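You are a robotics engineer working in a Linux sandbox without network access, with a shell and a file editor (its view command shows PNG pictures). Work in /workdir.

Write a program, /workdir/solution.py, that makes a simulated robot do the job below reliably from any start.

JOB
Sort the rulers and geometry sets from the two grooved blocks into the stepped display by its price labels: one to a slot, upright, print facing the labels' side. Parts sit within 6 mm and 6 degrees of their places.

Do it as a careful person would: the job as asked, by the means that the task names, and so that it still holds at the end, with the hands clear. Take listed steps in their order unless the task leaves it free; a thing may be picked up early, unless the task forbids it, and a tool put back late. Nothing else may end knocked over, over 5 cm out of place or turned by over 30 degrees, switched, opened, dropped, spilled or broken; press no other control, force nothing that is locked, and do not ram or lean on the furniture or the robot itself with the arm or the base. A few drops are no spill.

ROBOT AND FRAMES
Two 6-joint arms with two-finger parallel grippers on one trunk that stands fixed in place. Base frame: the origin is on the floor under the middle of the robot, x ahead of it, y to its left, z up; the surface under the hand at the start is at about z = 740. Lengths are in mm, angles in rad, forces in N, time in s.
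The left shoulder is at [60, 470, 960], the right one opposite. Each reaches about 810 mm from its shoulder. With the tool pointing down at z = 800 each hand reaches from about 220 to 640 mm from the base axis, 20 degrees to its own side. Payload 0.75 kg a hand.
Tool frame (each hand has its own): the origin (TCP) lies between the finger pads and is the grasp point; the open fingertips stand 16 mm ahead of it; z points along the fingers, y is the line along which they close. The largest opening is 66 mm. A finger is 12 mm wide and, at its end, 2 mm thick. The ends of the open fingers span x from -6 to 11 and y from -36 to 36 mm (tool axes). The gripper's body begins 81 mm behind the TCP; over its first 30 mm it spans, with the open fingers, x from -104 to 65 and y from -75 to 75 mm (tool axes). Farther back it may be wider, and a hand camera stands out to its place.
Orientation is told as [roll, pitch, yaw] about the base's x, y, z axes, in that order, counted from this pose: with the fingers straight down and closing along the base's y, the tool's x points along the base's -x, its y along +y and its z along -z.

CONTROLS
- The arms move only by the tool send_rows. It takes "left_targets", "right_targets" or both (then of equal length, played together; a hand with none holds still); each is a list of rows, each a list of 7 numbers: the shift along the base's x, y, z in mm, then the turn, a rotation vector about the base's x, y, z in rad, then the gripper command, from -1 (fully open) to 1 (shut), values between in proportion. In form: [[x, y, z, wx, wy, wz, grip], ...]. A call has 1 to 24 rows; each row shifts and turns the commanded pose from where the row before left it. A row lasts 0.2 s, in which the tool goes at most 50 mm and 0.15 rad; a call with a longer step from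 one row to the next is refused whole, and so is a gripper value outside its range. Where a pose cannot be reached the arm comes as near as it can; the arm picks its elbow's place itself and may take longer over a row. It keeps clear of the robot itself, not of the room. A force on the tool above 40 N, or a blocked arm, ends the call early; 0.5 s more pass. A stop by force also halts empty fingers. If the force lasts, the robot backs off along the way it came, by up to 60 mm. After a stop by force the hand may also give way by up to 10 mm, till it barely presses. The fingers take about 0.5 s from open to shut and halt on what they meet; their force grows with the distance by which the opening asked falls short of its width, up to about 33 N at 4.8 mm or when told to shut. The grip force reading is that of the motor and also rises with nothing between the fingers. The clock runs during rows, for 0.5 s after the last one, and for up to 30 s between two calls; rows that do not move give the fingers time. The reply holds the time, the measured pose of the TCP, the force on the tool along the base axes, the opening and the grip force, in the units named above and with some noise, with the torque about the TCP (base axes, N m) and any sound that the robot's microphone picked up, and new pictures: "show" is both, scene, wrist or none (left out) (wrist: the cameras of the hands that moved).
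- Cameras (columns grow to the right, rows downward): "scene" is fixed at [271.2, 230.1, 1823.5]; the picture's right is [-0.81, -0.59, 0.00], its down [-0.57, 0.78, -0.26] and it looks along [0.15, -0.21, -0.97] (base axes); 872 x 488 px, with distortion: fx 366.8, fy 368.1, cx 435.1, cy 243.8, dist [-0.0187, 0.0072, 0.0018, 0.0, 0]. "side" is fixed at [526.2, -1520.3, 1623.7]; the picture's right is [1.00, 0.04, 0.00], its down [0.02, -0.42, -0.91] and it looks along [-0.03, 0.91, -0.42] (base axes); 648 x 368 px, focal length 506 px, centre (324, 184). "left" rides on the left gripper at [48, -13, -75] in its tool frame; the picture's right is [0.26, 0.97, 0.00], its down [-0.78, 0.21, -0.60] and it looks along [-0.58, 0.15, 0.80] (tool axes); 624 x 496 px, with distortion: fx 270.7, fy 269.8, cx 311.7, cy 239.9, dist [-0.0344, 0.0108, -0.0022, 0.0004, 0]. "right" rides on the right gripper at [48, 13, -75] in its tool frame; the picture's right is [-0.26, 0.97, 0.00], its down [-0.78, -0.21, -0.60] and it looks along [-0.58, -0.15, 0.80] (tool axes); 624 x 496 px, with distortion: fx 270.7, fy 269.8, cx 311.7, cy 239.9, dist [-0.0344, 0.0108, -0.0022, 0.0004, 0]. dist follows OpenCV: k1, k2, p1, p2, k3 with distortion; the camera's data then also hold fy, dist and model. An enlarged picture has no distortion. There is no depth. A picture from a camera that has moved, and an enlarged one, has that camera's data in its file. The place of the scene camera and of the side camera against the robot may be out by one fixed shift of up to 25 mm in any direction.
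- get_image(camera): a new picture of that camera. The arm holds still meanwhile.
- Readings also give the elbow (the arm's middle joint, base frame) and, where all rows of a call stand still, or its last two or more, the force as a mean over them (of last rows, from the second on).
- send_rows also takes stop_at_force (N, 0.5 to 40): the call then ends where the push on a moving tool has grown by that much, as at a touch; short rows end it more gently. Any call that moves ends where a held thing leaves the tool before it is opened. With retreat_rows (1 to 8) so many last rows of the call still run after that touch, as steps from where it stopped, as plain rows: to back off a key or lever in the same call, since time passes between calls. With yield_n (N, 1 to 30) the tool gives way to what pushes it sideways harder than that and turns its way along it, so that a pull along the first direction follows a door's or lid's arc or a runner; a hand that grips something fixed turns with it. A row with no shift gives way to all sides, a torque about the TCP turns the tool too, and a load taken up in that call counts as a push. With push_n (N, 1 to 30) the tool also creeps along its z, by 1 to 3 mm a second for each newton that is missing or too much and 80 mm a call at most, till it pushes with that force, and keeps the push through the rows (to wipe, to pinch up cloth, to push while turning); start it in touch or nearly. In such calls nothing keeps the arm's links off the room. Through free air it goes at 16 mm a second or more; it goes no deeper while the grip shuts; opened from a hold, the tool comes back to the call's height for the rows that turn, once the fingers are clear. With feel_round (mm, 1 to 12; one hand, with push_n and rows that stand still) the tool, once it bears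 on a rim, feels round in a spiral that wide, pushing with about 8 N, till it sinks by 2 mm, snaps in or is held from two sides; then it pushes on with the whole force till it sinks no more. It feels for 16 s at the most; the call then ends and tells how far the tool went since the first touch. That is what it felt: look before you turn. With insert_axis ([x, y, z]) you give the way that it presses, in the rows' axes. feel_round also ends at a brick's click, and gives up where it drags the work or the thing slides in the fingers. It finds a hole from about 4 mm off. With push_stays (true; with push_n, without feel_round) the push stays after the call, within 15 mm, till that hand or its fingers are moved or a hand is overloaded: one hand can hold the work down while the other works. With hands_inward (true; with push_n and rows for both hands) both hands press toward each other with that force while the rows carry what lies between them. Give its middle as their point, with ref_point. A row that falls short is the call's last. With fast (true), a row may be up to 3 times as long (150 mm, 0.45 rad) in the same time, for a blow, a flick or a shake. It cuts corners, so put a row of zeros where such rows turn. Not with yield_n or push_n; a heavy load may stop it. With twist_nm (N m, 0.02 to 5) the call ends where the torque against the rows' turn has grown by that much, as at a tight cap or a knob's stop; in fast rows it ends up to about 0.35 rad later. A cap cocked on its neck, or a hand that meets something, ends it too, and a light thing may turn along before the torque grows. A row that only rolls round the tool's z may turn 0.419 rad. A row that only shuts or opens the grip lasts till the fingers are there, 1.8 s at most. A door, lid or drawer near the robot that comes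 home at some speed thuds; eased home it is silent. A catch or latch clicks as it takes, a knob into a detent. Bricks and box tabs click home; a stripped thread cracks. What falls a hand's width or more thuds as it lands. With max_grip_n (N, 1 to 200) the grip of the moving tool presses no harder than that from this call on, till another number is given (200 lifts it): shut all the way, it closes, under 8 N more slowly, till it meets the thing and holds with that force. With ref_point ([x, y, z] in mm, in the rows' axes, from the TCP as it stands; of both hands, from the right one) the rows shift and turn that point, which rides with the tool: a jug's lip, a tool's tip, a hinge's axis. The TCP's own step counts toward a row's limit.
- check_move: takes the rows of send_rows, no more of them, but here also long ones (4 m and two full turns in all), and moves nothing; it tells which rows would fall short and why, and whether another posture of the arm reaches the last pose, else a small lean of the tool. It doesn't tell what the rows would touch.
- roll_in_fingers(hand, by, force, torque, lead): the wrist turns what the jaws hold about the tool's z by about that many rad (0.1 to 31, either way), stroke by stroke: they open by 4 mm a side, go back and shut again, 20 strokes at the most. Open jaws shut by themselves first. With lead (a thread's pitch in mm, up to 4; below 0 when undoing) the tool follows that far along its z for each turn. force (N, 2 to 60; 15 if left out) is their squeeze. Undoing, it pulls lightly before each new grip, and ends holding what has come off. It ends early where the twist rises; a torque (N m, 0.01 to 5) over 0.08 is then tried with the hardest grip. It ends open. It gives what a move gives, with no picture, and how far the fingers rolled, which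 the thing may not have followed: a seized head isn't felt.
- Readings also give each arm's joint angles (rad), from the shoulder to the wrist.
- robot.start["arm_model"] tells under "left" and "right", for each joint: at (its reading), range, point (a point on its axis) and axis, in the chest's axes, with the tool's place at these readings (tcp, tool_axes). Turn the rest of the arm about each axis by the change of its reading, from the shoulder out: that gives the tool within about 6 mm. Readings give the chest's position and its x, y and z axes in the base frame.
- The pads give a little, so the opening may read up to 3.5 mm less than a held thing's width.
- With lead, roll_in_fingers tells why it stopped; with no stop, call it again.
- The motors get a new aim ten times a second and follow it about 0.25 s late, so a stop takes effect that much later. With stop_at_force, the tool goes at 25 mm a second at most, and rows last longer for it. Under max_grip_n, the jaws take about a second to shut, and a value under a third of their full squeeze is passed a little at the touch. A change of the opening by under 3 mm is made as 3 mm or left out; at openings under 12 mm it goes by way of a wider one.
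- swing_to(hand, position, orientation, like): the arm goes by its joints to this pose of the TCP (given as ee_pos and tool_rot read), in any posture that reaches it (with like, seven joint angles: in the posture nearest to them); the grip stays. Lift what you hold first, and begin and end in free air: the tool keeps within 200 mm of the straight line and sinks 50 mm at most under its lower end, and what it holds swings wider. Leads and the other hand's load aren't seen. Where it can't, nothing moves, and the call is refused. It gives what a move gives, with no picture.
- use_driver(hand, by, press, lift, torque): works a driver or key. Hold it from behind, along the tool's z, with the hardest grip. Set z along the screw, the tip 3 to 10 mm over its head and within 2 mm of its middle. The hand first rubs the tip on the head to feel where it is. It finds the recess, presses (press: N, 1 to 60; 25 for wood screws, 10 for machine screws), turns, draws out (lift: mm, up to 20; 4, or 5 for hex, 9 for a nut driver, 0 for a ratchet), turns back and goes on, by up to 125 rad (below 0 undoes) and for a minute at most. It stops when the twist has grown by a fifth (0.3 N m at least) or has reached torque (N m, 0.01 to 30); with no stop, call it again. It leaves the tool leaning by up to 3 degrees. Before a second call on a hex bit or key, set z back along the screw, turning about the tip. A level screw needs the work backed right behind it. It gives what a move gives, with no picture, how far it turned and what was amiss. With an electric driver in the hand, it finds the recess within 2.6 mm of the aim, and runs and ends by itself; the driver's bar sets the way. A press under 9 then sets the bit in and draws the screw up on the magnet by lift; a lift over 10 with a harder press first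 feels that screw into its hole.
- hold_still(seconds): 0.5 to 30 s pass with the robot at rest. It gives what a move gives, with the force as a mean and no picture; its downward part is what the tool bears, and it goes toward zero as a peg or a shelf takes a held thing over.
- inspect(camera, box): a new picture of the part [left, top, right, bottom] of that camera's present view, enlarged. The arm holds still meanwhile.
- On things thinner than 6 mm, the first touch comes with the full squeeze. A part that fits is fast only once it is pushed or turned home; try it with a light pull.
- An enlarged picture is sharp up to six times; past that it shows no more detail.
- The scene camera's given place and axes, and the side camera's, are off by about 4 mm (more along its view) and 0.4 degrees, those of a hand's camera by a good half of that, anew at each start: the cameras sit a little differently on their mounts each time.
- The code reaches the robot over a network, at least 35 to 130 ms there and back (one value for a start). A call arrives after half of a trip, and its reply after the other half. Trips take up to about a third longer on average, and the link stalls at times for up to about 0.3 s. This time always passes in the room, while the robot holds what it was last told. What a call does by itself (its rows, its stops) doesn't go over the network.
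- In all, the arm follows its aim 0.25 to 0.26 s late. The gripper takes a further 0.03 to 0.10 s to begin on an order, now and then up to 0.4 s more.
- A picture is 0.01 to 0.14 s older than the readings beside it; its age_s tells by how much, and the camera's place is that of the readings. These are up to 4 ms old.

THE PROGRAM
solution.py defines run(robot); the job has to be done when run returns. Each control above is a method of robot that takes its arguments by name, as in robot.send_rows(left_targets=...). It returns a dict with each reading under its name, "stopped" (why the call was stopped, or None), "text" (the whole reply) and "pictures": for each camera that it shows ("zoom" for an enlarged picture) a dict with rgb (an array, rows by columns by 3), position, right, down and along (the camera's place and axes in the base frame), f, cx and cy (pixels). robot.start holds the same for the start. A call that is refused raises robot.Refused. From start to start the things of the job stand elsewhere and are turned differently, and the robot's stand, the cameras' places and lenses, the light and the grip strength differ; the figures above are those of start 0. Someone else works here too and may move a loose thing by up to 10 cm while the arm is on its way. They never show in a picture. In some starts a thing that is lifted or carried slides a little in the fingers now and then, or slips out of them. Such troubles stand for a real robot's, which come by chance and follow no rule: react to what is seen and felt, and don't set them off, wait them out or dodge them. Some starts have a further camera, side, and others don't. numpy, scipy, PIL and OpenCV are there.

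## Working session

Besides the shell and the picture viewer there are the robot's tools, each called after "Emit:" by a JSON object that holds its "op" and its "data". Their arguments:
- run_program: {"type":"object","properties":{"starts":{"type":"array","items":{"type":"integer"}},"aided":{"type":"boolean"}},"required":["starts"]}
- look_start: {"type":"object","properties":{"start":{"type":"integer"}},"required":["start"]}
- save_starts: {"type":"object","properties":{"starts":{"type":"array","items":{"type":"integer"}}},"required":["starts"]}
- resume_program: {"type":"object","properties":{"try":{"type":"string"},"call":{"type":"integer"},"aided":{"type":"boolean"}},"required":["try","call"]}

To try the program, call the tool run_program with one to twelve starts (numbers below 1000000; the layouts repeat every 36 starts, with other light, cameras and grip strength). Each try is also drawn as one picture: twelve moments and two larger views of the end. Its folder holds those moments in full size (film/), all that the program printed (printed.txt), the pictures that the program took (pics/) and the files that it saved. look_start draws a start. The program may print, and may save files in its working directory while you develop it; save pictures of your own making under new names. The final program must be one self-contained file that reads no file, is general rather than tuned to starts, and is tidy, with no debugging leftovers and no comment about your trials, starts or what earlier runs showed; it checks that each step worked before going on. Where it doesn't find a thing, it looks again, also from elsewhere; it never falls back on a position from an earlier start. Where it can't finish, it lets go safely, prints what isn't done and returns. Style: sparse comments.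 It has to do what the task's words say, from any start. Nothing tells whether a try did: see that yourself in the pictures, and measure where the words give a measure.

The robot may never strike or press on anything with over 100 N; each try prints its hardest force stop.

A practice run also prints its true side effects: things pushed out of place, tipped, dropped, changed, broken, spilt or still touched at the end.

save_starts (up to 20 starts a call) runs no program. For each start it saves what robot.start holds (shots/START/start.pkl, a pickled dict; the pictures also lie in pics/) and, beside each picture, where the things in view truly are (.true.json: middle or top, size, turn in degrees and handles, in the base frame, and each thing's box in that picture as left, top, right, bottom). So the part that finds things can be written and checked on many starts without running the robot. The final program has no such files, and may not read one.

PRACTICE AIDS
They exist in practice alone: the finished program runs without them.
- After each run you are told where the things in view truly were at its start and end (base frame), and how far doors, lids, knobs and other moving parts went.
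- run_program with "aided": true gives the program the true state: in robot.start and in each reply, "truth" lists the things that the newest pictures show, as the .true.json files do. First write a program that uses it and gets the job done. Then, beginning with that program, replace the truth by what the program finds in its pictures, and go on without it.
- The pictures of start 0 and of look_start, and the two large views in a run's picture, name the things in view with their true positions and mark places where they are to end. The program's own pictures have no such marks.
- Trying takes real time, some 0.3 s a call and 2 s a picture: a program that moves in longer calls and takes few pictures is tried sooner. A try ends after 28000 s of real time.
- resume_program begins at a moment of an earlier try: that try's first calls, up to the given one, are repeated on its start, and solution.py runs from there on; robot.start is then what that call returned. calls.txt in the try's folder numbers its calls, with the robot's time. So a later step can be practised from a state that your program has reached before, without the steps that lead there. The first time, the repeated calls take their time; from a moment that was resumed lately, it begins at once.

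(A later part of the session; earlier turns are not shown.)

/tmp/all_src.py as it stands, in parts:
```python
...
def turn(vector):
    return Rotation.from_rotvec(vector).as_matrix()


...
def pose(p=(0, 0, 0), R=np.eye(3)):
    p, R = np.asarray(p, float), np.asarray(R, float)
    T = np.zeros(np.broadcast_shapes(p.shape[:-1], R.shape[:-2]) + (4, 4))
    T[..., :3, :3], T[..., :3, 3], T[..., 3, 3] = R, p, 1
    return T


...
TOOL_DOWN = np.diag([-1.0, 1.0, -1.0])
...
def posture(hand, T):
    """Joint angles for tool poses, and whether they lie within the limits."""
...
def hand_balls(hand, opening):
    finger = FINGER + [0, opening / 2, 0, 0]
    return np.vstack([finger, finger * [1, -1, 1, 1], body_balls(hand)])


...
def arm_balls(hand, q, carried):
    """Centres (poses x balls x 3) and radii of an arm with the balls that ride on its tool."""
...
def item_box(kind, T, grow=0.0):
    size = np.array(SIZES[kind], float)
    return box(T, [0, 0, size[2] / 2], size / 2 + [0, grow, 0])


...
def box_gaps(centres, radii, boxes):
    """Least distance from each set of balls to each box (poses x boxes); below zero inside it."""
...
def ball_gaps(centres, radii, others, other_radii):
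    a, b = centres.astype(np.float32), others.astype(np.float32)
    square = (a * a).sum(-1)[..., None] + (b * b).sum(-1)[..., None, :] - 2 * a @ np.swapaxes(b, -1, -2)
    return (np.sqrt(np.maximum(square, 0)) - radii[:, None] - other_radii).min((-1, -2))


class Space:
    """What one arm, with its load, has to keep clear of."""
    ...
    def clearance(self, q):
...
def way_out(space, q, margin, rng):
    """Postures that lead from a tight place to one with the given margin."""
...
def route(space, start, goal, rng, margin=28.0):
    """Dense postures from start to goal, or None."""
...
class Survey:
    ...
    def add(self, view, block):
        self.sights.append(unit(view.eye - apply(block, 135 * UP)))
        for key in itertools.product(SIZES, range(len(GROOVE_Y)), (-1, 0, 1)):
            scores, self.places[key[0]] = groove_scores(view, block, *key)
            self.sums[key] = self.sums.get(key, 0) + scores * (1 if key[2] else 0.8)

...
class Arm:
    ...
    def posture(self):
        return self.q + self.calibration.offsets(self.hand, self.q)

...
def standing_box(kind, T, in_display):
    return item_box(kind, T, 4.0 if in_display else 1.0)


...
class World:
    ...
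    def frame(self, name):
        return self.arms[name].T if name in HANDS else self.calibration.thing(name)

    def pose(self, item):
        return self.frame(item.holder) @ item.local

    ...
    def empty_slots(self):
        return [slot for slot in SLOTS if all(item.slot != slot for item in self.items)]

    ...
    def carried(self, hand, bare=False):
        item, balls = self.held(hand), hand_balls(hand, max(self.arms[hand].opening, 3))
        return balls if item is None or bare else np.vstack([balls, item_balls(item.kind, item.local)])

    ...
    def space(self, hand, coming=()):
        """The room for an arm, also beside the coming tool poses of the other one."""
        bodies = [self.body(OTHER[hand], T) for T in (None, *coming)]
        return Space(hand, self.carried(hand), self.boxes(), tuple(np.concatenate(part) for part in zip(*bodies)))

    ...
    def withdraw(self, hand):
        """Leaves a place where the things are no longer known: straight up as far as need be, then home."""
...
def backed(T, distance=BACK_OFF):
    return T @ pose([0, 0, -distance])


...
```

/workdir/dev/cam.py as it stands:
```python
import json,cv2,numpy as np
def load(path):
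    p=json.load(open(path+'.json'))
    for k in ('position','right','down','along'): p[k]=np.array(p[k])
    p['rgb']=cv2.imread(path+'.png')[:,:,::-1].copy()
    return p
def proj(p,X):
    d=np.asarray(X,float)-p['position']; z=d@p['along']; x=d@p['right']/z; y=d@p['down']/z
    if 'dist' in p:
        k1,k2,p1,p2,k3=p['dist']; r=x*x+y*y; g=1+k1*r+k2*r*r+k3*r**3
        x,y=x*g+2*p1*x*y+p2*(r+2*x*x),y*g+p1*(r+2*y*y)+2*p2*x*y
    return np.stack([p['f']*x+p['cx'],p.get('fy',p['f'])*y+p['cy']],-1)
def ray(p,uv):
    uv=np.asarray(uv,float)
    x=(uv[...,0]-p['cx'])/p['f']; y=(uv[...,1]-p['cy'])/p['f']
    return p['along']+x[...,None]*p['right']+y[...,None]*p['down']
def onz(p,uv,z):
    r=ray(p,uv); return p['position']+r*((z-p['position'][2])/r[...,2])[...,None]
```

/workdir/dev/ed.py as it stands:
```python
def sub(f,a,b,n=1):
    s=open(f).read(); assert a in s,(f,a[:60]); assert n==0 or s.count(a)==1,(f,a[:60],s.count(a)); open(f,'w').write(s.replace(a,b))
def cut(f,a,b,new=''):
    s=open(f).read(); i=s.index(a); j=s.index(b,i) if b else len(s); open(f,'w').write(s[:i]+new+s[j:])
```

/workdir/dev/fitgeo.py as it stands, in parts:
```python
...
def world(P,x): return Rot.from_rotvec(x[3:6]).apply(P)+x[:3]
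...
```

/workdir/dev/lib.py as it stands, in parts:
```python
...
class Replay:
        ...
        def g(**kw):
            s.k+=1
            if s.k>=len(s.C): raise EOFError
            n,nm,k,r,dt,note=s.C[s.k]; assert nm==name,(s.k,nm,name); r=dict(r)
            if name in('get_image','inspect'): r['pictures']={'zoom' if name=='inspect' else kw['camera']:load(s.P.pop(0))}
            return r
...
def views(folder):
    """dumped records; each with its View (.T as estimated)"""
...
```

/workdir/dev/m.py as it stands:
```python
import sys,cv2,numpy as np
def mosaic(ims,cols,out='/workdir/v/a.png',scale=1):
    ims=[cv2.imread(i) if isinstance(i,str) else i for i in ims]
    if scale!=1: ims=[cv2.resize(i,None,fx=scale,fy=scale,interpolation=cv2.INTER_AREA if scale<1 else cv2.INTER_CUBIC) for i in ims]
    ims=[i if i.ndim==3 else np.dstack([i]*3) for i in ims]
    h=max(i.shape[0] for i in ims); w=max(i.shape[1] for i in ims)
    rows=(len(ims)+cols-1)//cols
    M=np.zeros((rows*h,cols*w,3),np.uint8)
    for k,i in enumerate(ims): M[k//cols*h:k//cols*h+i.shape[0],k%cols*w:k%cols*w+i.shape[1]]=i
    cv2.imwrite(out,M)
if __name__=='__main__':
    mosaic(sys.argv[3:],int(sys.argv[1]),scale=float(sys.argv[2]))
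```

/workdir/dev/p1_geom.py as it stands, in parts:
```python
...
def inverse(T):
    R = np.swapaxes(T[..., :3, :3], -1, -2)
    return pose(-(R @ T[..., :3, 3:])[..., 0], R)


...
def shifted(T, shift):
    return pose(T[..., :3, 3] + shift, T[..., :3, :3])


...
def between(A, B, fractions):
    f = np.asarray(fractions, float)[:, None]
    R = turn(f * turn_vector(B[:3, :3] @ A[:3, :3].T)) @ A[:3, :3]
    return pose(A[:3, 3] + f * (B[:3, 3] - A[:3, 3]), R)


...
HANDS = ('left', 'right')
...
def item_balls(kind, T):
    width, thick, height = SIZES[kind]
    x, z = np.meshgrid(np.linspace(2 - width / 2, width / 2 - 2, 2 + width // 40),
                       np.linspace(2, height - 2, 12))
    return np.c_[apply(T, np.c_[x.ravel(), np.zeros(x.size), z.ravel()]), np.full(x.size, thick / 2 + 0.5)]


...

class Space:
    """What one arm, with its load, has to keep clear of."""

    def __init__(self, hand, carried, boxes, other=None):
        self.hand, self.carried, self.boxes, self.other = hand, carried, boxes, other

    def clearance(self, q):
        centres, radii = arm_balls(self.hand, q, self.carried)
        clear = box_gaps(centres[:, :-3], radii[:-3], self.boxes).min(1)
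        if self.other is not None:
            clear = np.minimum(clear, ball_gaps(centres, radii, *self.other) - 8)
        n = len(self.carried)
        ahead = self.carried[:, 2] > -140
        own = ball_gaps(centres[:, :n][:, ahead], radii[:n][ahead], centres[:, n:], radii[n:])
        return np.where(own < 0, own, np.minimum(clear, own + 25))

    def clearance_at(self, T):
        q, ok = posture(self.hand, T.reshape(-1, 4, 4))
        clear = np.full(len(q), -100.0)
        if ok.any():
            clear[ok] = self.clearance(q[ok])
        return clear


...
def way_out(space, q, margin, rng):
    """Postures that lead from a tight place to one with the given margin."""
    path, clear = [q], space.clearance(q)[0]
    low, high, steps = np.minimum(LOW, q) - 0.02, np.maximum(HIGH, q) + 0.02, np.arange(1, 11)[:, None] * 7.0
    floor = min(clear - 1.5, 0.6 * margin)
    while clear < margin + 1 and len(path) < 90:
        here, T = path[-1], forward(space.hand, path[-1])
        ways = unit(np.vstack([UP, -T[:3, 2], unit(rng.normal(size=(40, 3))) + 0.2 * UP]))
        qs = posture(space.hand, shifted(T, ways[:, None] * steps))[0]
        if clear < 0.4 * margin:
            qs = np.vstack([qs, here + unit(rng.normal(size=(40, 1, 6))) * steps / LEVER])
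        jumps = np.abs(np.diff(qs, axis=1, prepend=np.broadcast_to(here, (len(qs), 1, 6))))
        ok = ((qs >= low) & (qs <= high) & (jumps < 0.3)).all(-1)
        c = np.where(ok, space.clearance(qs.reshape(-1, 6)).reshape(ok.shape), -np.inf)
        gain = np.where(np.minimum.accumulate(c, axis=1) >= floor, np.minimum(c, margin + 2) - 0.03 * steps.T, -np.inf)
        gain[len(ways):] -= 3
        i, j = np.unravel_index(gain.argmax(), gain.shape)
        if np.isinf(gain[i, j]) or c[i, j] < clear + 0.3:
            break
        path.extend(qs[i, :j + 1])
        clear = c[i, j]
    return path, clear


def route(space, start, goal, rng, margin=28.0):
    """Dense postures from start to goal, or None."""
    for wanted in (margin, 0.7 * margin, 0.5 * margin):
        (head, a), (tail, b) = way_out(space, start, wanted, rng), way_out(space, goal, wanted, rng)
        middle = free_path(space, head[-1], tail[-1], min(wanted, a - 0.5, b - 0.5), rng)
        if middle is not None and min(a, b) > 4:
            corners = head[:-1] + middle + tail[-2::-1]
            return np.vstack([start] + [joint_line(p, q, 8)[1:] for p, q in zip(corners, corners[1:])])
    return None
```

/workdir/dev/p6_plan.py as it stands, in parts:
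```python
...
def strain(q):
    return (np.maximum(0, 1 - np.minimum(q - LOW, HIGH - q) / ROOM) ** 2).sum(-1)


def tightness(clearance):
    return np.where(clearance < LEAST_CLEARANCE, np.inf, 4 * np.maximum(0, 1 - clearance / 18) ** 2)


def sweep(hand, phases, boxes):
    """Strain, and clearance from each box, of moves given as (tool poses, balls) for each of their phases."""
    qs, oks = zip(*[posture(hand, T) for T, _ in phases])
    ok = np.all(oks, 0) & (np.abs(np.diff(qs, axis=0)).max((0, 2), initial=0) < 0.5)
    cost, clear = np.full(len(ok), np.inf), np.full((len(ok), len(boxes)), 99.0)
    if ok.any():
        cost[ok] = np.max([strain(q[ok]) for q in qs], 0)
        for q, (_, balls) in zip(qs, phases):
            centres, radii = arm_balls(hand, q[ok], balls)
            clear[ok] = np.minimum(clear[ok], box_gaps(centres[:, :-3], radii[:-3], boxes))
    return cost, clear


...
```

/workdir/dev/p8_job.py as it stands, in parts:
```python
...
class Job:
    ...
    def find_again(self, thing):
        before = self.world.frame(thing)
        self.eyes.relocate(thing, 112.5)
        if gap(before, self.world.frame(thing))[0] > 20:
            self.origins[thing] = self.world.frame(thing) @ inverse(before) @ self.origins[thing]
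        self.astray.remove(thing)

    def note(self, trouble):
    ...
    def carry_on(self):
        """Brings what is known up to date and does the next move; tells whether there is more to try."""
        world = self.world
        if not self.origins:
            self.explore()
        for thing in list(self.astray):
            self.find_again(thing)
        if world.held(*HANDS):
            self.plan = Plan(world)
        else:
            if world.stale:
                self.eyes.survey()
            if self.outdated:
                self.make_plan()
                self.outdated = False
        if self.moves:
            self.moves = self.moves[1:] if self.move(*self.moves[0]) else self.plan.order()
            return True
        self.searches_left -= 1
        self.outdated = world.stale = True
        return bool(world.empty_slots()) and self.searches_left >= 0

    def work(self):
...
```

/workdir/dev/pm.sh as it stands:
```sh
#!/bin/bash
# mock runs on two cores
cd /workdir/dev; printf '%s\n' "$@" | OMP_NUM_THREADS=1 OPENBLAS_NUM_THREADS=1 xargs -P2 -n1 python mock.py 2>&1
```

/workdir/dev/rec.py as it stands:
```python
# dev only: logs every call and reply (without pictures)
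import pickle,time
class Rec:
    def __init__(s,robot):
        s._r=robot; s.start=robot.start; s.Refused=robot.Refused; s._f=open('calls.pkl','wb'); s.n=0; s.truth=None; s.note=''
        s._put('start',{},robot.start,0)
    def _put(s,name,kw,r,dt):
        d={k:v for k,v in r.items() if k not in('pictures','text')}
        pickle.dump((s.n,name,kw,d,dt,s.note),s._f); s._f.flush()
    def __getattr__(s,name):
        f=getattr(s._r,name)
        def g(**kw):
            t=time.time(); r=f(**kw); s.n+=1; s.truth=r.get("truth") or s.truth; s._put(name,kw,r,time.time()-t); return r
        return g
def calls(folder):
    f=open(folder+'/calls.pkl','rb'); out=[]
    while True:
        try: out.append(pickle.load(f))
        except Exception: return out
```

```bash
cd /workdir/dev; cat > t51.py <<'E'
from lib import *
from rec import calls
# clearance along the commanded rows of some calls
f,a,b,h=sys.argv[1],int(sys.argv[2]),int(sys.argv[3]),sys.argv[4]
C=calls(f); V=views(f); d=min((v for v in V if v['n']>=a),key=lambda v:v['n'])
def rd(n):
    while h+'_ee_pos' not in C[n][3]: n-=1
    r=C[n][3]; return pose(r[h+'_ee_pos'],Rotation.from_euler('xyz',r[h+'_tool_rot']).as_matrix()@TOOL_DOWN),r[h+'_opening']
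off=posture(h,d['tools'][h])[0]-posture(h,rd(d['n'])[0])[0]; print('off',off*1e3)
I=d['items']; B=[item_box(k,T,0) for k,_,T,_ in I]+d['fixed']; names=[f'{i[0][:4]}{k}' for k,i in enumerate(I)]+[f'fix{k}' for k in range(len(d['fixed']))]
for n in range(a,b+1):
    if h+'_targets' not in C[n][2]: continue
    T,o=rd(n-1)
    for j,row in enumerate(C[n][2][h+'_targets']+[None]):
        T=pose(T[:3,3]+row[:3],turn(row[3:6])@T[:3,:3]) if row else rd(n)[0]
        q=posture(h,T)[0]+off; c,r=arm_balls(h,q,hand_balls(h,o))
        G=np.array([box_gaps(c[:,k:k+1],r[k:k+1],B)[0] for k in range(len(r)-3)]); g=G.min(0)
        if g.min()<float(sys.argv[5]): print(n,j if row else 'end',T[:3,3].round(),q.round(2),[(names[k],round(float(g[k])),int(G[:,k].argmin())) for k in np.argsort(g)[:3]])
E
python t51.py ../runs/018_start56 100 106 left 45;  python t51.py ../runs/017_start46 128 136 left 45; python ov.py 018_start56:103 017_start46:134
```

```text
off [ 26.01  -2.35  -6.77 -46.97 -25.46  -7.47]
100 22 [255. 357. 836.] [ 0.87  0.69  1.9  -0.41  1.74  2.67] [('fix1', 35, 31), ('fix12', 43, 22), ('viol5', 46, 20)]
100 23 [256. 370. 825.] [ 0.84  0.74  1.91 -0.44  1.74  2.79] [('fix1', 27, 31), ('fix12', 30, 22), ('viol5', 35, 26)]
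100 end [257. 369. 829.] [ 0.85  0.74  1.91 -0.44  1.75  2.78] [('fix1', 28, 31), ('fix12', 32, 22), ('viol5', 37, 26)]
101 0 [275. 371. 822.] [ 0.81  0.79  1.84 -0.48  1.78  2.82] [('fix12', 18, 22), ('viol5', 22, 20), ('fix0', 35, 39)]
101 1 [314. 374. 823.] [ 0.74  0.83  1.73 -0.56  1.83  2.74] [('viol5', -7, 18), ('fix12', 18, 22), ('geom10', 31, 20)]
101 2 [347. 372. 825.] [ 0.7   0.87  1.6  -0.61  1.88  2.67] [('viol5', -5, 0), ('geom10', 6, 18), ('fix12', 21, 22)]
101 3 [352. 347. 853.] [ 0.73  0.82  1.54 -0.6   1.95  2.64] [('viol5', 2, 0), ('geom10', 20, 16), ('fix8', 24, 39)]
101 4 [354. 333. 865.] [ 0.75  0.82  1.49 -0.59  2.01  2.62] [('viol5', 16, 0), ('geom10', 28, 14), ('fix8', 32, 39)]
101 5 [355. 323. 874.] [ 0.76  0.82  1.45 -0.59  2.04  2.61] [('viol5', 26, 0), ('geom10', 34, 13), ('fix8', 41, 39)]
101 end [349. 329. 860.] [ 0.76  0.86  1.47 -0.59  2.04  2.62] [('viol5', 18, 13), ('fix8', 22, 39), ('geom10', 34, 14)]
102 0 [349. 337. 860.] [ 0.75  0.84  1.5  -0.59  2.02  2.63] [('viol5', 12, 13), ('fix8', 25, 39), ('geom10', 29, 14)]
102 1 [349. 341. 862.] [ 0.74  0.82  1.52 -0.59  2.    2.63] [('viol5', 9, 0), ('geom10', 26, 16), ('fix8', 29, 39)]
102 end [350. 337. 864.] [ 0.75  0.82  1.51 -0.58  2.01  2.63] [('viol5', 13, 0), ('geom10', 28, 14), ('fix8', 29, 39)]
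104 0 [350. 337. 864.] [ 0.75  0.82  1.51 -0.58  2.01  2.63] [('viol5', 13, 0), ('geom10', 28, 14), ('fix8', 29, 39)]
104 1 [350. 337. 864.] [ 0.75  0.82  1.51 -0.58  2.01  2.63] [('viol5', 13, 0), ('geom10', 28, 14), ('fix8', 29, 39)]
104 end [350. 337. 864.] [ 0.75  0.82  1.51 -0.58  2.01  2.63] [('viol5', 12, 0), ('geom10', 28, 14), ('fix8', 30, 39)]
106 0 [357. 352. 863.] [ 0.71  0.81  1.53 -0.62  1.98  2.61] [('viol5', -3, 0), ('geom10', 13, 16), ('fix8', 34, 39)]
106 1 [365. 371. 861.] [ 0.67  0.8   1.56 -0.65  1.95  2.6 ] [('geom10', -3, 18), ('viol5', 2, 3), ('fix9', 42, 39)]
106 2 [377. 399. 859.] [ 0.61  0.79  1.59 -0.71  1.91  2.58] [('geom10', 1, 13), ('viol5', 9, 7), ('shor7', 22, 20)]
106 3 [401. 386. 866.] [ 0.6   0.86  1.44 -0.74  2.    2.49] [('geom10', -8, 3), ('shor7', 13, 18), ('viol5', 33, 5)]
106 4 [423. 367. 884.] [ 0.61  0.89  1.28 -0.78  2.08  2.4 ] [('geom10', 9, 2), ('shor7', 10, 13), ('fix10', 34, 39)]
106 5 [436. 358. 864.] [ 0.61  0.98  1.17 -0.79  2.1   2.38] [('shor7', 10, 13), ('fix10', 13, 39), ('fix9', 23, 39)]
106 6 [453. 363. 845.] [ 0.59  1.07  1.06 -0.82  2.1   2.35] [('shor7', 12, 0), ('fix10', 13, 39), ('fix11', 15, 33)]
106 7 [483. 381. 835.] [ 0.53  1.15  0.92 -0.89  2.11  2.26] [('fix11', 2, 33), ('fix10', 18, 33), ('shor7', 21, 0)]
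106 8 [492. 372. 880.] [ 0.55  1.04  0.94 -0.93  2.09  2.13] [('fix11', 21, 39), ('shor7', 28, 0), ('fix10', 32, 39)]
106 9 [487. 353. 902.] [ 0.59  0.96  0.98 -0.9   2.07  2.03] [('shor7', 31, 0), ('fix11', 34, 39), ('fix10', 48, 39)]
106 10 [477. 335. 919.] [ 0.63  0.89  1.03 -0.86  2.05  1.94] [('shor7', 41, 0), ('fix11', 61, 39), ('geom10', 64, 0)]
off [ 31.15   5.49 -11.   -71.74  -6.57  84.48]
129 19 [431. 271. 907.] [ 0.8   0.87  1.09 -0.79  2.06  2.02] [('shor7', 42, 0), ('geom9', 67, 0), ('long8', 78, 13)]
129 20 [443. 284. 891.] [ 0.77  0.94  1.06 -0.84  2.07  2.11] [('shor7', 34, 0), ('fix9', 55, 39), ('fix10', 62, 39)]
129 21 [453. 298. 874.] [ 0.74  1.01  1.02 -0.88  2.09  2.2 ] [('fix9', 32, 39), ('shor7', 33, 0), ('fix10', 36, 39)]
129 22 [435. 292. 860.] [ 0.77  1.03  1.07 -0.85  2.1   2.3 ] [('fix9', 17, 39), ('shor7', 25, 0), ('fix8', 29, 39)]
129 23 [410. 276. 861.] [ 0.82  0.98  1.14 -0.78  2.08  2.39] [('fix8', 33, 39), ('fix9', 34, 39), ('shor7', 39, 0)]
129 end [409. 277. 852.] [ 0.83  1.01  1.13 -0.8   2.09  2.37] [('fix8', 21, 39), ('fix9', 29, 39), ('fix10', 36, 26)]
130 0 [391. 294. 845.] [ 0.83  0.96  1.29 -0.76  2.02  2.45] [('fix8', 17, 39), ('shor7', 19, 13), ('geom9', 25, 0)]
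130 1 [368. 311. 841.] [ 0.84  0.89  1.44 -0.72  1.95  2.52] [('geom9', 0, 1), ('shor7', 19, 13), ('fix8', 30, 39)]
130 2 [338. 324. 848.] [ 0.86  0.81  1.6  -0.68  1.91  2.59] [('geom9', -5, 13), ('viol5', 17, 3), ('shor7', 39, 18)]
130 3 [310. 332. 857.] [ 0.9   0.74  1.72 -0.64  1.88  2.64] [('viol5', -6, 0), ('geom9', 4, 18), ('fix12', 53, 39)]
130 4 [309. 311. 877.] [ 0.93  0.72  1.66 -0.62  1.96  2.61] [('viol5', 0, 0), ('geom9', 17, 16), ('shor7', 72, 18)]
130 5 [307. 298. 890.] [ 0.95  0.71  1.62 -0.61  2.01  2.59] [('viol5', 14, 0), ('geom9', 26, 14), ('shor7', 82, 18)]
130 6 [306. 288. 899.] [ 0.97  0.71  1.59 -0.61  2.04  2.58] [('viol5', 24, 13), ('geom9', 32, 13), ('shor7', 89, 14)]
130 end [306. 291. 898.] [ 0.97  0.71  1.6  -0.61  2.05  2.59] [('viol5', 21, 13), ('geom9', 31, 13), ('shor7', 88, 16)]
131 0 [305. 300. 898.] [ 0.95  0.69  1.63 -0.61  2.02  2.6 ] [('viol5', 13, 0), ('geom9', 27, 14), ('shor7', 83, 18)]
131 1 [305. 305. 899.] [ 0.94  0.67  1.66 -0.61  2.    2.61] [('viol5', 9, 0), ('geom9', 25, 16), ('shor7', 81, 18)]
131 end [305. 301. 903.] [ 0.95  0.67  1.64 -0.61  2.02  2.59] [('viol5', 12, 13), ('geom9', 27, 14), ('shor7', 84, 18)]
132 0 [304. 302. 890.] [ 0.95  0.71  1.64 -0.61  2.01  2.6 ] [('viol5', 11, 13), ('geom9', 27, 14), ('shor7', 83, 18)]
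132 end [305. 302. 900.] [ 0.95  0.67  1.65 -0.61  2.    2.6 ] [('viol5', 12, 0), ('geom9', 26, 14), ('shor7', 83, 18)]
133 0 [305. 299. 901.] [ 0.95  0.67  1.64 -0.61  2.01  2.6 ] [('viol5', 14, 0), ('geom9', 28, 14), ('shor7', 84, 18)]
133 end [305. 301. 900.] [ 0.95  0.67  1.65 -0.61  2.01  2.61] [('viol5', 12, 13), ('geom9', 27, 14), ('shor7', 83, 18)]
135 0 [305. 301. 900.] [ 0.95  0.67  1.65 -0.61  2.01  2.61] [('viol5', 12, 13), ('geom9', 27, 14), ('shor7', 83, 18)]
135 1 [305. 301. 900.] [ 0.95  0.67  1.65 -0.61  2.01  2.61] [('viol5', 12, 13), ('geom9', 27, 14), ('shor7', 83, 18)]
135 end [305. 301. 900.] [ 0.95  0.67  1.64 -0.61  2.01  2.61] [('viol5', 12, 0), ('geom9', 27, 14), ('shor7', 83, 18)]
```

View /workdir/v/a.png

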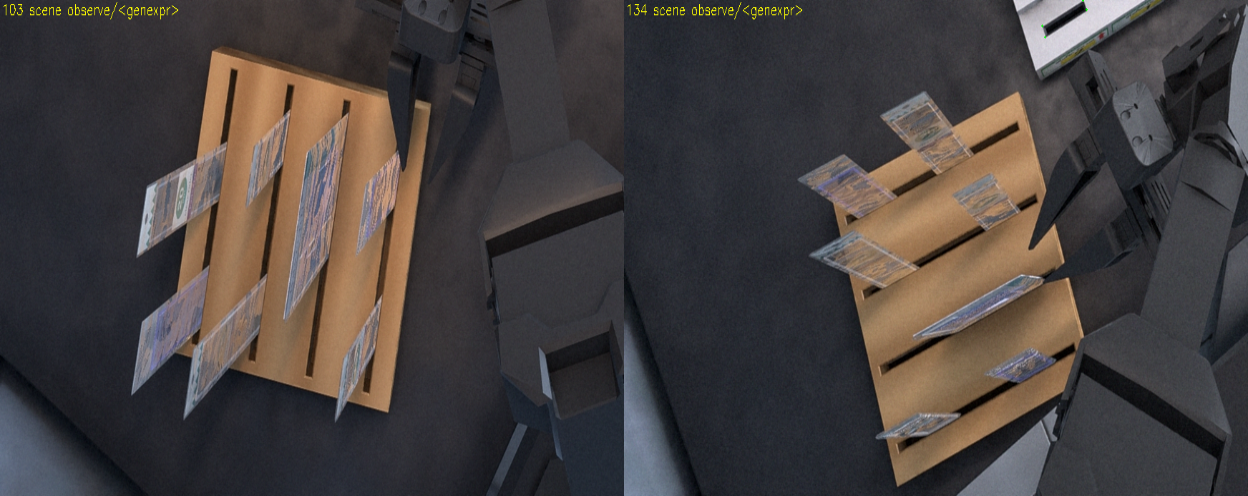

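```bash
cd /workdir/dev; diff <(sed -n '/^def way_out/,/^def route/p' p1_geom.py) /dev/null | wc -l; cat > t52.py <<'E'
from lib import *
from rec import calls
# least clearance along the rows of long moves, against the things that stand
for f in sorted(sum([glob.glob(a) for a in sys.argv[2:]],[])):
    C=calls(f); V=views(f); out=[]; lows=[]
    def rd(n,h):
        while h+'_ee_pos' not in C[n][3]: n-=1
        r=C[n][3]; return pose(r[h+'_ee_pos'],Rotation.from_euler('xyz',r[h+'_tool_rot']).as_matrix()@TOOL_DOWN),r[h+'_opening']
    for n,name,kw,r,dt,note in C:
        if name!='send_rows': continue
        h=list(kw)[0][:-8]; rows=np.array(kw[h+'_targets'])
        if len(rows)<4: continue
        nxt=[v for v in V if v['n']>=n]; prv=[v for v in V if v['n']<n]
        if not nxt or not prv: continue
        d=nxt[0]
        if not d['items'] or not d['fixed']: continue
        off=posture(h,d['tools'][h])[0]-posture(h,rd(d['n'],h)[0])[0]
        I=[i for i in d['items'] if i[1] not in HANDS]; B=[item_box(k,T,0) for k,_,T,_ in I]+d['fixed']; names=[f'{i[0][:4]}{k}' for k,i in enumerate(I)]+[f'fix{k}' for k in range(len(d['fixed']))]
        T,o=rd(n-1,h); Ts=[T]
        for row in rows: Ts.append(pose(Ts[-1][:3,3]+row[:3],turn(row[3:6])@Ts[-1][:3,:3]))
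        e=rd(n,h)[0][:3,3]-Ts[-1][:3,3]
        Ts=[shifted(T,e*k/len(rows)) for k,T in enumerate(Ts)]
        D=np.concatenate([between(a,b,[.25,.5,.75,1]) for a,b in zip(Ts,Ts[1:])])
        balls=hand_balls(h,max(o,3))
        for k,hold,T,_ in d['items']:
            if hold==h and o<6: balls=np.vstack([balls,item_balls(k,inverse(d['tools'][h])@T)])
        c,rr=arm_balls(h,posture(h,D)[0]+off,balls); g=box_gaps(c[:,:-3],rr[:-3],B); m=g.min(1); k=m.argmin()
        lows.append(m[k])
        if m[k]<min(m[0]-2,m[-1]-2,float(sys.argv[1])): out.append(f"{n}{h[0]}:{k//4}/{len(rows)} {names[g[k].argmin()]} {m[k]:.0f} ({m[0]:.0f},{m[-1]:.0f})")
    print(f[8:],len(lows),'|',' ; '.join(out))
E
OMP_NUM_THREADS=1 timeout 570 python t52.py 8 '../runs/017_*' '../runs/018_start56' '../runs/020_*' | cut -c1-900
```

```text
26
017_start19 131 | 363l:11/13 fix10 7 (81,14)
017_start37 159 | 127r:22/24 viol1 1 (153,5) ; 440l:8/10 long7 6 (28,13) ; 794l:17/19 fix11 7 (104,10) ; 950l:10/12 fix11 7 (151,12)
017_start46 129 | 130l:3/7 geom9 -8 (19,21) ; 137l:1/24 geom9 -6 (5,101) ; 763l:11/13 fix9 -1 (140,9)
017_start58 112 | 122l:12/14 fix8 5 (81,14) ; 403l:11/13 fix8 8 (115,14) ; 892l:15/17 fix11 5 (33,14)
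018_start56 260 | 101l:1/6 viol5 -10 (28,19) ; 106l:4/24 viol5 -5 (32,204) ; 250l:11/13 fix11 3 (43,12) ; 984l:0/24 long7 5 (8,48)
020_start108 140 | 109l:0/18 fix13 8 (12,49) ; 288l:12/14 fix13 0 (91,14) ; 360l:4/6 fix11 -1 (29,7) ; 676l:14/16 fix13 -12 (57,2)
020_start44 125 | 121r:14/16 geom3 3 (152,9) ; 270l:12/14 fix13 3 (115,8) ; 512l:14/16 fix11 1 (121,10) ; 688l:15/17 fix13 5 (108,9)
020_start45 133 | 210l:13/15 fix13 6 (129,13) ; 541l:13/15 fix11 -6 (111,7)
020_start47 121 | 347l:16/18 fix13 7 (145,13) ; 582l:11/13 fix11 1 (140,10) ; 709l:11/13 fix12 6 (98,16) ; 771l:2/4 fix11 -7 (32,2)
020_start50 119 | 529l:14/16 fix12 3 (141,13) ; 599l:10/12 viol12 6 (17,10) ; 764l:20/22 fix13 5 (129,16)
020_start56 142 | 723l:22/24 fix11 2 (119,10) ; 978l:7/9 fix12 7 (49,15)
020_start57 134 | 185l:20/22 fix12 4 (140,9) ; 332l:9/11 fix13 4 (133,13) ; 418r:9/11 fix11 -2 (167,15) ; 683l:17/19 fix13 1 (120,7) ; 731r:14/16 fix10 0 (104,15) ; 1002l:9/11 fix13 -2 (128,9)
020_start75 125 | 436l:0/24 geom10 8 (14,76) ; 508r:14/16 fix10 -7 (125,6)
020_start86 131 | 118r:19/23 fix13 -5 (146,-2) ; 140r:0/23 fix13 -3 (5,148) ; 217r:22/24 fix12 4 (168,12) ; 467l:12/14 fix12 5 (138,14)
020_start93 114 | 150r:10/12 fix10 -7 (98,7) ; 704l:17/19 fix13 3 (120,10) ; 891l:9/11 fix13 -1 (130,9)
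020_start95 123 | 101r:19/21 fix13 -2 (147,5) ; 410l:11/13 fix12 -4 (121,5) ; 587l:18/20 fix12 3 (63,12) ; 650l:20/22 fix11 4 (91,10) ; 702l:21/23 fix12 -1 (110,5) ; 809l:10/12 fix11 6 (43,12)
020_start96 120 | 155l:11/13 fix12 2 (125,9) ; 500l:11/13 fix11 5 (135,11)
```

```bash
cd /workdir/dev; cat > t53.py <<'E'
from lib import *
from rec import calls
import lib
f,n0,n1,h=sys.argv[1],int(sys.argv[2]),int(sys.argv[3]),'left'
C=calls(f); d=min((v for v in views(f) if v['n']>=n1),key=lambda v:v['n'])
def rd(n):
    while h+'_ee_pos' not in C[n][3]: n-=1
    r=C[n][3]; return pose(r[h+'_ee_pos'],Rotation.from_euler('xyz',r[h+'_tool_rot']).as_matrix()@TOOL_DOWN)
off=posture(h,d['tools'][h])[0]-posture(h,rd(d['n']))[0]
B=[standing_box(k,T,False) for k,_,T,_ in d['items']]+d['fixed']
sp=Space(h,hand_balls(h,22),B); a=posture(h,rd(n0))[0]+off
g=posture(h,backed(d['tools'][h],8))[0]
print(sp.clearance(np.array([a,g])))
for s in range(14):
    rng=np.random.default_rng(s); p=route(sp,a,g,rng)
    if p is None: print(None); continue
    tail,b=way_out(sp,g,28,np.random.default_rng(s))
    c=sp.clearance(p); print(len(p),c.min().round(1),c.argmin(),'tail',len(tail),round(b,1),c[-40::3].round())
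E
python t53.py ../runs/018_start56 99 102; python t53.py ../runs/017_start46 128 133
```

```text
[ 53.35 -10.55]
127 -10.5 126 tail 14 29.9 [ 41.  40.  40.  40.  39.  36.  32.  30.  28.  27.  25.  -3.  -7. -11.]
118 -10.5 117 tail 11 30.7 [ 38.  38.  37.  36.  36.  35.  34.  34.  33.  33.  29.  -1.  -6. -11.]
129 -10.5 128 tail 15 30.1 [ 41.  40.  40.  39.  39.  38.  34.  30.  29.  28.  26.  -3.  -7. -11.]
119 -10.5 118 tail 11 30.9 [ 39.  38.  38.  37.  37.  36.  36.  35.  34.  34.  29.  -1.  -6. -11.]
121 -10.5 120 tail 11 30.5 [ 37.  37.  36.  35.  35.  34.  33.  33.  32.  32.  29.  -1.  -6. -11.]
123 -10.5 122 tail 11 29.1 [ 40.  39.  39.  38.  37.  37.  36.  36.  35.  32.  28.  -1.  -6. -11.]
133 -10.5 132 tail 14 28.7 [ 33.  33.  32.  31.  31.  30.  29.  28.  28.  27.  26.  -3.  -7. -11.]
120 -10.5 119 tail 9 29.7 [ 41.  40.  39.  39.  38.  38.  37.  37.  36.  35.  31.  26.  -5. -11.]
120 -10.5 119 tail 11 29.1 [ 37.  36.  36.  35.  34.  34.  33.  32.  32.  31.  28.  -2.  -6. -11.]
119 -10.5 118 tail 10 30.3 [ 42.  41.  41.  40.  40.  39.  39.  39.  38.  34.  30.  -0.  -5. -11.]
120 -10.5 119 tail 10 30.2 [ 40.  40.  39.  39.  38.  38.  37.  37.  36.  34.  30.  -0.  -5. -11.]
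121 -10.5 120 tail 11 29.7 [ 39.  38.  38.  37.  37.  36.  35.  35.  34.  32.  28.  -1.  -6. -11.]
133 -10.5 132 tail 15 29.9 [ 35.  34.  33.  33.  32.  32.  30.  29.  29.  28.  26.  -3.  -7. -11.]
127 -10.5 126 tail 14 29.0 [ 38.  37.  37.  36.  36.  35.  32.  29.  28.  27.  25.  -4.  -7. -11.]
[52.43 -9.18]
110 -9.2 109 tail 13 30.4 [41. 41. 40. 40. 39. 39. 38. 36. 32. 29. 27. -2. -6. -9.]
105 -9.2 104 tail 9 30.8 [42. 41. 41. 40. 40. 39. 39. 38. 38. 36. 32. 27. -4. -9.]
109 -9.2 108 tail 13 30.1 [40. 40. 39. 38. 38. 37. 37. 36. 31. 29. 27. -1. -5. -9.]
103 -9.2 102 tail 10 30.7 [40. 39. 39. 38. 37. 37. 36. 35. 35. 34. 31. 26. -4. -9.]
105 -9.2 104 tail 10 30.3 [38. 38. 37. 36. 36. 35. 34. 33. 33. 32. 30. 25. -4. -9.]
106 -9.2 105 tail 10 29.8 [40. 40. 39. 38. 38. 37. 37. 36. 36. 34. 30. 25. -5. -9.]
107 -9.2 106 tail 10 30.0 [41. 41. 40. 40. 39. 38. 38. 37. 37. 34. 30. 25. -4. -9.]
106 -9.2 105 tail 11 30.9 [42. 41. 41. 40. 40. 39. 39. 38. 38. 35. 29. 26. -3. -9.]
105 -9.2 104 tail 11 30.5 [38. 37. 36. 36. 35. 34. 33. 33. 32. 31. 29. -1. -5. -9.]
104 -9.2 103 tail 9 29.9 [42. 42. 41. 40. 40. 39. 39. 38. 38. 35. 31. 26. -4. -9.]
104 -9.2 103 tail 9 29.8 [41. 40. 40. 39. 38. 38. 37. 37. 36. 36. 31. 26. -4. -9.]
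106 -9.2 105 tail 11 31.1 [40. 39. 38. 38. 37. 37. 36. 35. 35. 34. 30. -0. -5. -9.]
102 -9.2 101 tail 11 29.1 [39. 39. 38. 37. 37. 36. 35. 34. 34. 32. 28. -1. -5. -9.]
114 -9.2 113 tail 13 30.1 [43. 42. 42. 42. 41. 41. 39. 35. 31. 29. 27. -2. -6. -9.]
```

```bash
cd /workdir/dev; cat > t54.py <<'E'
from lib import *
from rec import calls
R=[]
for f in sorted(sum([glob.glob(a) for a in sys.argv[1:]],[])):
    C=calls(f)
    for h in HANDS:
        N=[c[0] for c in C if c[1]=='send_rows' and h+'_targets' in c[2]]
        q=np.array([np.delete(C[n][3][h+'_joint angles'],2) for n in N]); b=hand_balls(h,20)
        c,r=arm_balls(h,q,b); n=len(b); a=b[:,2]>-140
        own=ball_gaps(c[:,:n][:,a],r[:n][a],c[:,n:],r[n:])
        R+= [(o,f[8:],n,h,*x[3:]) for o,n,x in zip(own,N,q)]
R.sort(); o=np.array([r[0] for r in R]); print(len(o),[(t,int((o<t).sum())) for t in (-15,-10,-5,0,3,6,10)])
seen=set()
for r in R[:400]:
    if (r[1],r[2]//40) not in seen: seen.add((r[1],r[2]//40)); print(round(r[0],1),r[1:4],np.round(r[4:],2))
E
python t54.py '../runs/01[678]_*' '../runs/020_*' | head -40; grep -h SHORT ../runs/020*/log.txt | cut -c1-250 | head; grep -c BROKE ../runs/020*/log.txt | tr '\n' ' '
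```

```text
27839 [(-15, 0), (-10, 12), (-5, 32), (0, 79), (3, 99), (6, 128), (10, 247)]
-13.9 ('020_start56', 101, 'left') [-0.58  2.03  2.68]
-13.0 ('018_start56', 101, 'left') [-0.54  2.06  2.62]
-6.5 ('018_start72', 632, 'right') [ 1.    1.96 -2.64]
-6.1 ('016_start0', 119, 'right') [ 1.    1.96 -2.62]
-6.1 ('016_start0', 120, 'right') [ 1.    1.97 -2.61]
-5.8 ('020_start108', 330, 'right') [ 0.99  1.95 -2.64]
-4.5 ('017_start46', 130, 'left') [-0.54  2.05  2.5 ]
-4.2 ('020_start75', 934, 'left') [-0.18  1.87 -2.73]
-1.3 ('018_start47', 464, 'right') [ 1.16  1.85 -2.7 ]
-0.5 ('020_start47', 456, 'right') [ 1.16  1.84 -2.7 ]
-0.4 ('016_start4', 573, 'left') [-0.14  1.97  2.52]
0.4 ('018_start72', 661, 'left') [-0.01  1.83  2.7 ]
1.9 ('016_start18', 770, 'left') [-0.43  2.17  2.11]
2.9 ('020_start95', 167, 'right') [-0.7   1.91  2.53]
4.0 ('018_start39', 692, 'left') [-1.18  1.84  2.62]
4.2 ('020_start56', 707, 'left') [-0.16  1.82 -2.64]
4.2 ('020_start75', 633, 'left') [-1.18  1.83  2.63]
4.2 ('020_start95', 560, 'left') [-0.51  2.1   2.25]
4.7 ('018_start47', 734, 'right') [-1.02  2.12  1.98]
4.8 ('018_start39', 277, 'right') [-0.64  1.94  2.47]
5.1 ('018_start39', 678, 'left') [-1.14  1.91  2.5 ]
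5.7 ('020_start95', 458, 'right') [ 1.1   2.1  -1.94]
5.9 ('018_start56', 685, 'right') [ 1.37  1.75 -2.73]
6.0 ('017_start58', 101, 'left') [-0.5   2.08  2.1 ]
6.0 ('016_start0', 562, 'left') [-0.48  1.93  2.46]
6.1 ('020_start47', 617, 'right') [-0.83  2.09  1.98]
6.7 ('018_start72', 283, 'right') [ 1.09  2.08 -1.95]
6.9 ('017_start19', 154, 'right') [-0.64  1.98  2.4 ]
7.3 ('020_start57', 444, 'right') [-0.79  2.06  1.96]
7.4 ('018_start74', 660, 'left') [ 0.39  1.7  -2.82]
7.4 ('018_start74', 765, 'right') [-0.6   2.03  2.19]
7.6 ('020_start56', 762, 'right') [-0.46  2.18 -1.07]
7.8 ('017_start37', 149, 'right') [-0.45  2.01  2.31]
7.8 ('017_start37', 539, 'right') [-1.4   1.78 -2.64]
8.0 ('020_start57', 707, 'right') [-0.79  2.12 -1.3 ]
8.0 ('017_start46', 46, 'left') [-0.81  1.74 -2.7 ]
8.2 ('017_start58', 810, 'right') [-0.95  2.01  2.23]
8.6 ('016_start0', 543, 'left') [-0.43  1.95  2.4 ]
8.8 ('018_start39', 579, 'left') [1.26 1.8  2.58]
../runs/020_start108/log.txt:0 ../runs/020_start44/log.txt:0 ../runs/020_start45/log.txt:0 ../runs/020_start47/log.txt:0 ../runs/020_start50/log.txt:0 ../runs/020_start56/log.txt:0 ../runs/020_start57/log.txt:0 ../runs/020_start75/log.txt:0 ../runs/020_start86/log.txt:0 ../runs/020_start93/log.txt:0 ../runs/020_start95/log.txt:0 ../runs/020_start96/log.txt:0 
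```

```bash
cd /workdir/dev; python - <<'E'
from ed import *
cut('p1_geom.py',"class Space:","    def clearance_at(",'''def own_gaps(centres, radii, carried):
    """How far a hand and its load keep from their own arm, which is slimmer than its balls."""
    n, ahead = len(carried), carried[:, 2] > -140
    return ball_gaps(centres[:, :n][:, ahead], radii[:n][ahead], centres[:, n:], radii[n:]) + 10


class Space:
    """What one arm, with its load, has to keep clear of."""

    def __init__(self, hand, carried, boxes, other=None):
        self.hand, self.carried, self.boxes, self.other = hand, carried, boxes, other

    def gaps(self, q):
        """Clearance from the surroundings, and from the arm itself, which needs less margin (poses x 2)."""
        centres, radii = arm_balls(self.hand, q, self.carried)
        clear = box_gaps(centres[:, :-3], radii[:-3], self.boxes).min(1)
        if self.other is not None:
            clear = np.minimum(clear, ball_gaps(centres, radii, *self.other) - 8)
        return np.c_[clear, 2.5 * own_gaps(centres, radii, self.carried)]

    def clearance(self, q):
        return self.gaps(q).min(1)

''')
sub('p1_geom.py',"    floor = min(clear - 1.5, 0.6 * margin)\n","    floor = np.minimum(space.gaps(q)[0] - 1.5, 0.6 * margin)\n")
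sub('p1_geom.py',"""        ok = ((qs >= low) & (qs <= high) & (jumps < 0.3)).all(-1)
        c = np.where(ok, space.clearance(qs.reshape(-1, 6)).reshape(ok.shape), -np.inf)
        gain = np.where(np.minimum.accumulate(c, axis=1) >= floor, np.minimum(c, margin + 2) - 0.03 * steps.T, -np.inf)
""","""        gaps = space.gaps(qs.reshape(-1, 6)).reshape(len(qs), -1, 2)
        ok, c = ((qs >= low) & (qs <= high) & (jumps < 0.3)).all(-1) & (gaps >= floor).all(-1), gaps.min(-1)
        gain = np.where(np.logical_and.accumulate(ok, axis=1), np.minimum(c, margin + 2) - 0.03 * steps.T, -np.inf)
""")
sub('p1_geom.py',"""        if middle is not None and min(a, b) > 4:
""","""        log('route', space.hand, wanted, round(a), round(b), len(head), len(tail), space.gaps(np.array([start, goal])).ravel(), middle is not None)
        if middle is not None and min(a, b) > 4:
""")
sub('p6_plan.py',"""        cost[ok] = np.max([strain(q[ok]) for q in qs], 0)
        for q, (_, balls) in zip(qs, phases):
            centres, radii = arm_balls(hand, q[ok], balls)
""","""        cost[ok] = 0
        for q, (_, balls) in zip(qs, phases):
            centres, radii = arm_balls(hand, q[ok], balls)
            cost[ok] = np.maximum(cost[ok], strain(q[ok]) + tightness(own_gaps(centres, radii, balls) + 1))
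""")
sub('p8_job.py',"""            self.origins[thing] = self.world.frame(thing) @ inverse(before) @ self.origins[thing]
""","""            self.origins[thing] = self.world.frame(thing) @ inverse(before) @ self.origins[thing]
            self.world.stale |= thing in BLOCKS
""")
E
timeout 580 ./pm.sh 20 10 0 3 14 8 11 2 6 1 19 9
```

```text
14 of 14 slots are filled.
10 placed 14 shoves 0 sim 1534 calls 745 pics 139 cpu 29
14 of 14 slots are filled.
20 placed 14 shoves 0 sim 1401 calls 666 pics 130 cpu 31
14 of 14 slots are filled.
0 placed 14 shoves 1 sim 1547 calls 772 pics 136 cpu 53
810 TROUBLE there is no free place to hold the item up
810 CHAIN ['R90/-55f', 'L-90/-214', 'R75/-95', 'L30/-18f']
810 route right 28.0 33 91 2 1 [ 26.1 125.3 131.8  91.4] True
811 route left 28.0 33 90 3 1 [ 18.8  81.9 100.1  90. ] True
814 face left 524 -0.93 0.92
815 facing 0.4 0.3 0.02
815 refit violet ruler 0.4 [-0.2 -0.4] 0.1
816 route left 28.0 90 29 1 1 [ 95.6  89.9  29.  145.2] True
14 of 14 slots are filled.
3 placed 14 shoves 1 sim 1687 calls 809 pics 142 cpu 57
14 of 14 slots are filled.
8 placed 14 shoves 1 sim 1487 calls 714 pics 135 cpu 40
14 of 14 slots are filled.
14 placed 14 shoves 2 sim 1497 calls 734 pics 136 cpu 57
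14 of 14 slots are filled.
11 placed 14 shoves 1 sim 1439 calls 692 pics 133 cpu 38
14 of 14 slots are filled.
2 placed 14 shoves 1 sim 1446 calls 702 pics 134 cpu 35
14 of 14 slots are filled.
6 placed 14 shoves 1 sim 1469 calls 711 pics 138 cpu 38
14 of 14 slots are filled.
1 placed 14 shoves 1 sim 1673 calls 824 pics 139 cpu 35
14 of 14 slots are filled.
19 placed 14 shoves 1 sim 1438 calls 684 pics 134 cpu 34
14 of 14 slots are filled.
9 placed 14 shoves 1 sim 1485 calls 729 pics 134 cpu 39
```

```bash
cd /tmp/mk; for n in 20 10 0 3 14 8 11 2 6 1 19 9; do grep -h " route " $n/log.txt | sed "s/^/$n /"; done > /tmp/r.txt; wc -l /tmp/r.txt; awk '$5<28 || $6<28 || $7<28' /tmp/r.txt | head -40; echo; awk '$8>12 || $9>12' /tmp/r.txt | head; grep -B6 -A8 TROUBLE 3/log.txt | grep -v drive | cut -c1-150
```

```text
1464 /tmp/r.txt
20 766 route right 19.599999999999998 22 22 2 2 [ 17.7 162.8  17.5 133.9] True
8 603 route left 19.599999999999998 28 22 1 2 [ 27.7 110.4  18.  141.2] True
8 820 route left 19.599999999999998 29 22 1 2 [ 29.5 167.3  18.  109.6] True
9 560 route left 19.599999999999998 25 22 1 2 [ 25.4 141.3  17.5 163.8] True
9 836 route left 19.599999999999998 28 22 1 2 [ 28.2 134.1  18.  129.5] True

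20 794 route right 28.0 30 102 30 1 [-98.1 127.6 167.  101.9] True
0 904 route left 28.0 33 43 14 1 [-57.6 118.9  43.3 101.9] True
14 866 route left 28.0 33 86 26 1 [-93.4  91.8  85.7 101.9] True
2 834 route right 28.0 31 102 22 1 [-61.1 132.6 167.  101.9] True
6 848 route right 28.0 35 102 14 1 [-55.7 141.4 167.  101.9] True
19 815 route left 28.0 35 72 23 1 [-92.1  86.2  72.4 101.9] True
810 CHAIN ['R90/-55f', 'L15/-18f']
810 TROUBLE there is no free place to hold the item up
810 CHAIN ['R90/-55f', 'L-90/-214', 'R75/-95', 'L30/-18f']
810 route right 28.0 33 91 2 1 [ 26.1 125.3 131.8  91.4] True
811 route left 28.0 33 90 3 1 [ 18.8  81.9 100.1  90. ] True
814 face left 524 -0.93 0.92
815 facing 0.4 0.3 0.02
815 refit violet ruler 0.4 [-0.2 -0.4] 0.1
```

```bash
cd /workdir/dev; python - <<'E'
from ed import *
cut('p1_geom.py',"    def gaps(self, q):","    def clearance(self, q):",'''    def gaps(self, q):
        """Clearance from each box, from the other arm, and from the arm itself, which needs less margin."""
        centres, radii = arm_balls(self.hand, q, self.carried)
        return np.c_[box_gaps(centres[:, :-3], radii[:-3], self.boxes), ball_gaps(centres, radii, *self.other) - 8,
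                     2.5 * own_gaps(centres, radii, self.carried)]

''')
sub('p1_geom.py',"boxes, other=None):\n        self.hand","boxes, other):\n        self.hand")
sub('p1_geom.py',"    floor = np.minimum(space.gaps(q)[0] - 1.5, 0.6 * margin)\n","    floor = np.minimum(space.gaps(q)[0] - 1.5, np.clip(clear - 1.5, 8, 0.6 * margin))\n")
sub('p1_geom.py',".reshape(len(qs), -1, 2)",".reshape(len(qs), len(steps), -1)")
sub('p1_geom.py',"space.gaps(np.array([start, goal])).ravel()","space.clearance(np.array([start, goal]))")
sub('p8_job.py',"""        self.searches_left -= 1
        self.outdated = world.stale = True
        return bool(world.empty_slots()) and self.searches_left >= 0
""","""        if not world.empty_slots() or not self.searches_left:
            return False
        self.searches_left -= 1
        self.outdated = world.stale = True
        for hand in HANDS:
            world.withdraw(hand)
        return True
""")
E
grep -n "Space(" p*.py; sed -n '/^def way_out/,/^def route/p' p1_geom.py
```

```text
p5_world.py:128:        return Space(hand, self.carried(hand), self.boxes(), tuple(np.concatenate(part) for part in zip(*bodies)))
p5_world.py:155:            ok &= Space(hand, self.carried(hand), self.room(), self.body(OTHER[hand])).clearance(q) > 10
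def way_out(space, q, margin, rng):
    """Postures that lead from a tight place to one with the given margin."""
    path, clear = [q], space.clearance(q)[0]
    low, high, steps = np.minimum(LOW, q) - 0.02, np.maximum(HIGH, q) + 0.02, np.arange(1, 11)[:, None] * 7.0
    floor = np.minimum(space.gaps(q)[0] - 1.5, np.clip(clear - 1.5, 8, 0.6 * margin))
    while clear < margin + 1 and len(path) < 90:
        here, T = path[-1], forward(space.hand, path[-1])
        ways = unit(np.vstack([UP, -T[:3, 2], unit(rng.normal(size=(40, 3))) + 0.2 * UP]))
        qs = posture(space.hand, shifted(T, ways[:, None] * steps))[0]
        if clear < 0.4 * margin:
            qs = np.vstack([qs, here + unit(rng.normal(size=(40, 1, 6))) * steps / LEVER])
        jumps = np.abs(np.diff(qs, axis=1, prepend=np.broadcast_to(here, (len(qs), 1, 6))))
        gaps = space.gaps(qs.reshape(-1, 6)).reshape(len(qs), len(steps), -1)
        ok, c = ((qs >= low) & (qs <= high) & (jumps < 0.3)).all(-1) & (gaps >= floor).all(-1), gaps.min(-1)
        gain = np.where(np.logical_and.accumulate(ok, axis=1), np.minimum(c, margin + 2) - 0.03 * steps.T, -np.inf)
        gain[len(ways):] -= 3
        i, j = np.unravel_index(gain.argmax(), gain.shape)
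        if np.isinf(gain[i, j]) or c[i, j] < clear + 0.3:
            break
        path.extend(qs[i, :j + 1])
        clear = c[i, j]
    return path, clear


def route(space, start, goal, rng, margin=28.0):
```

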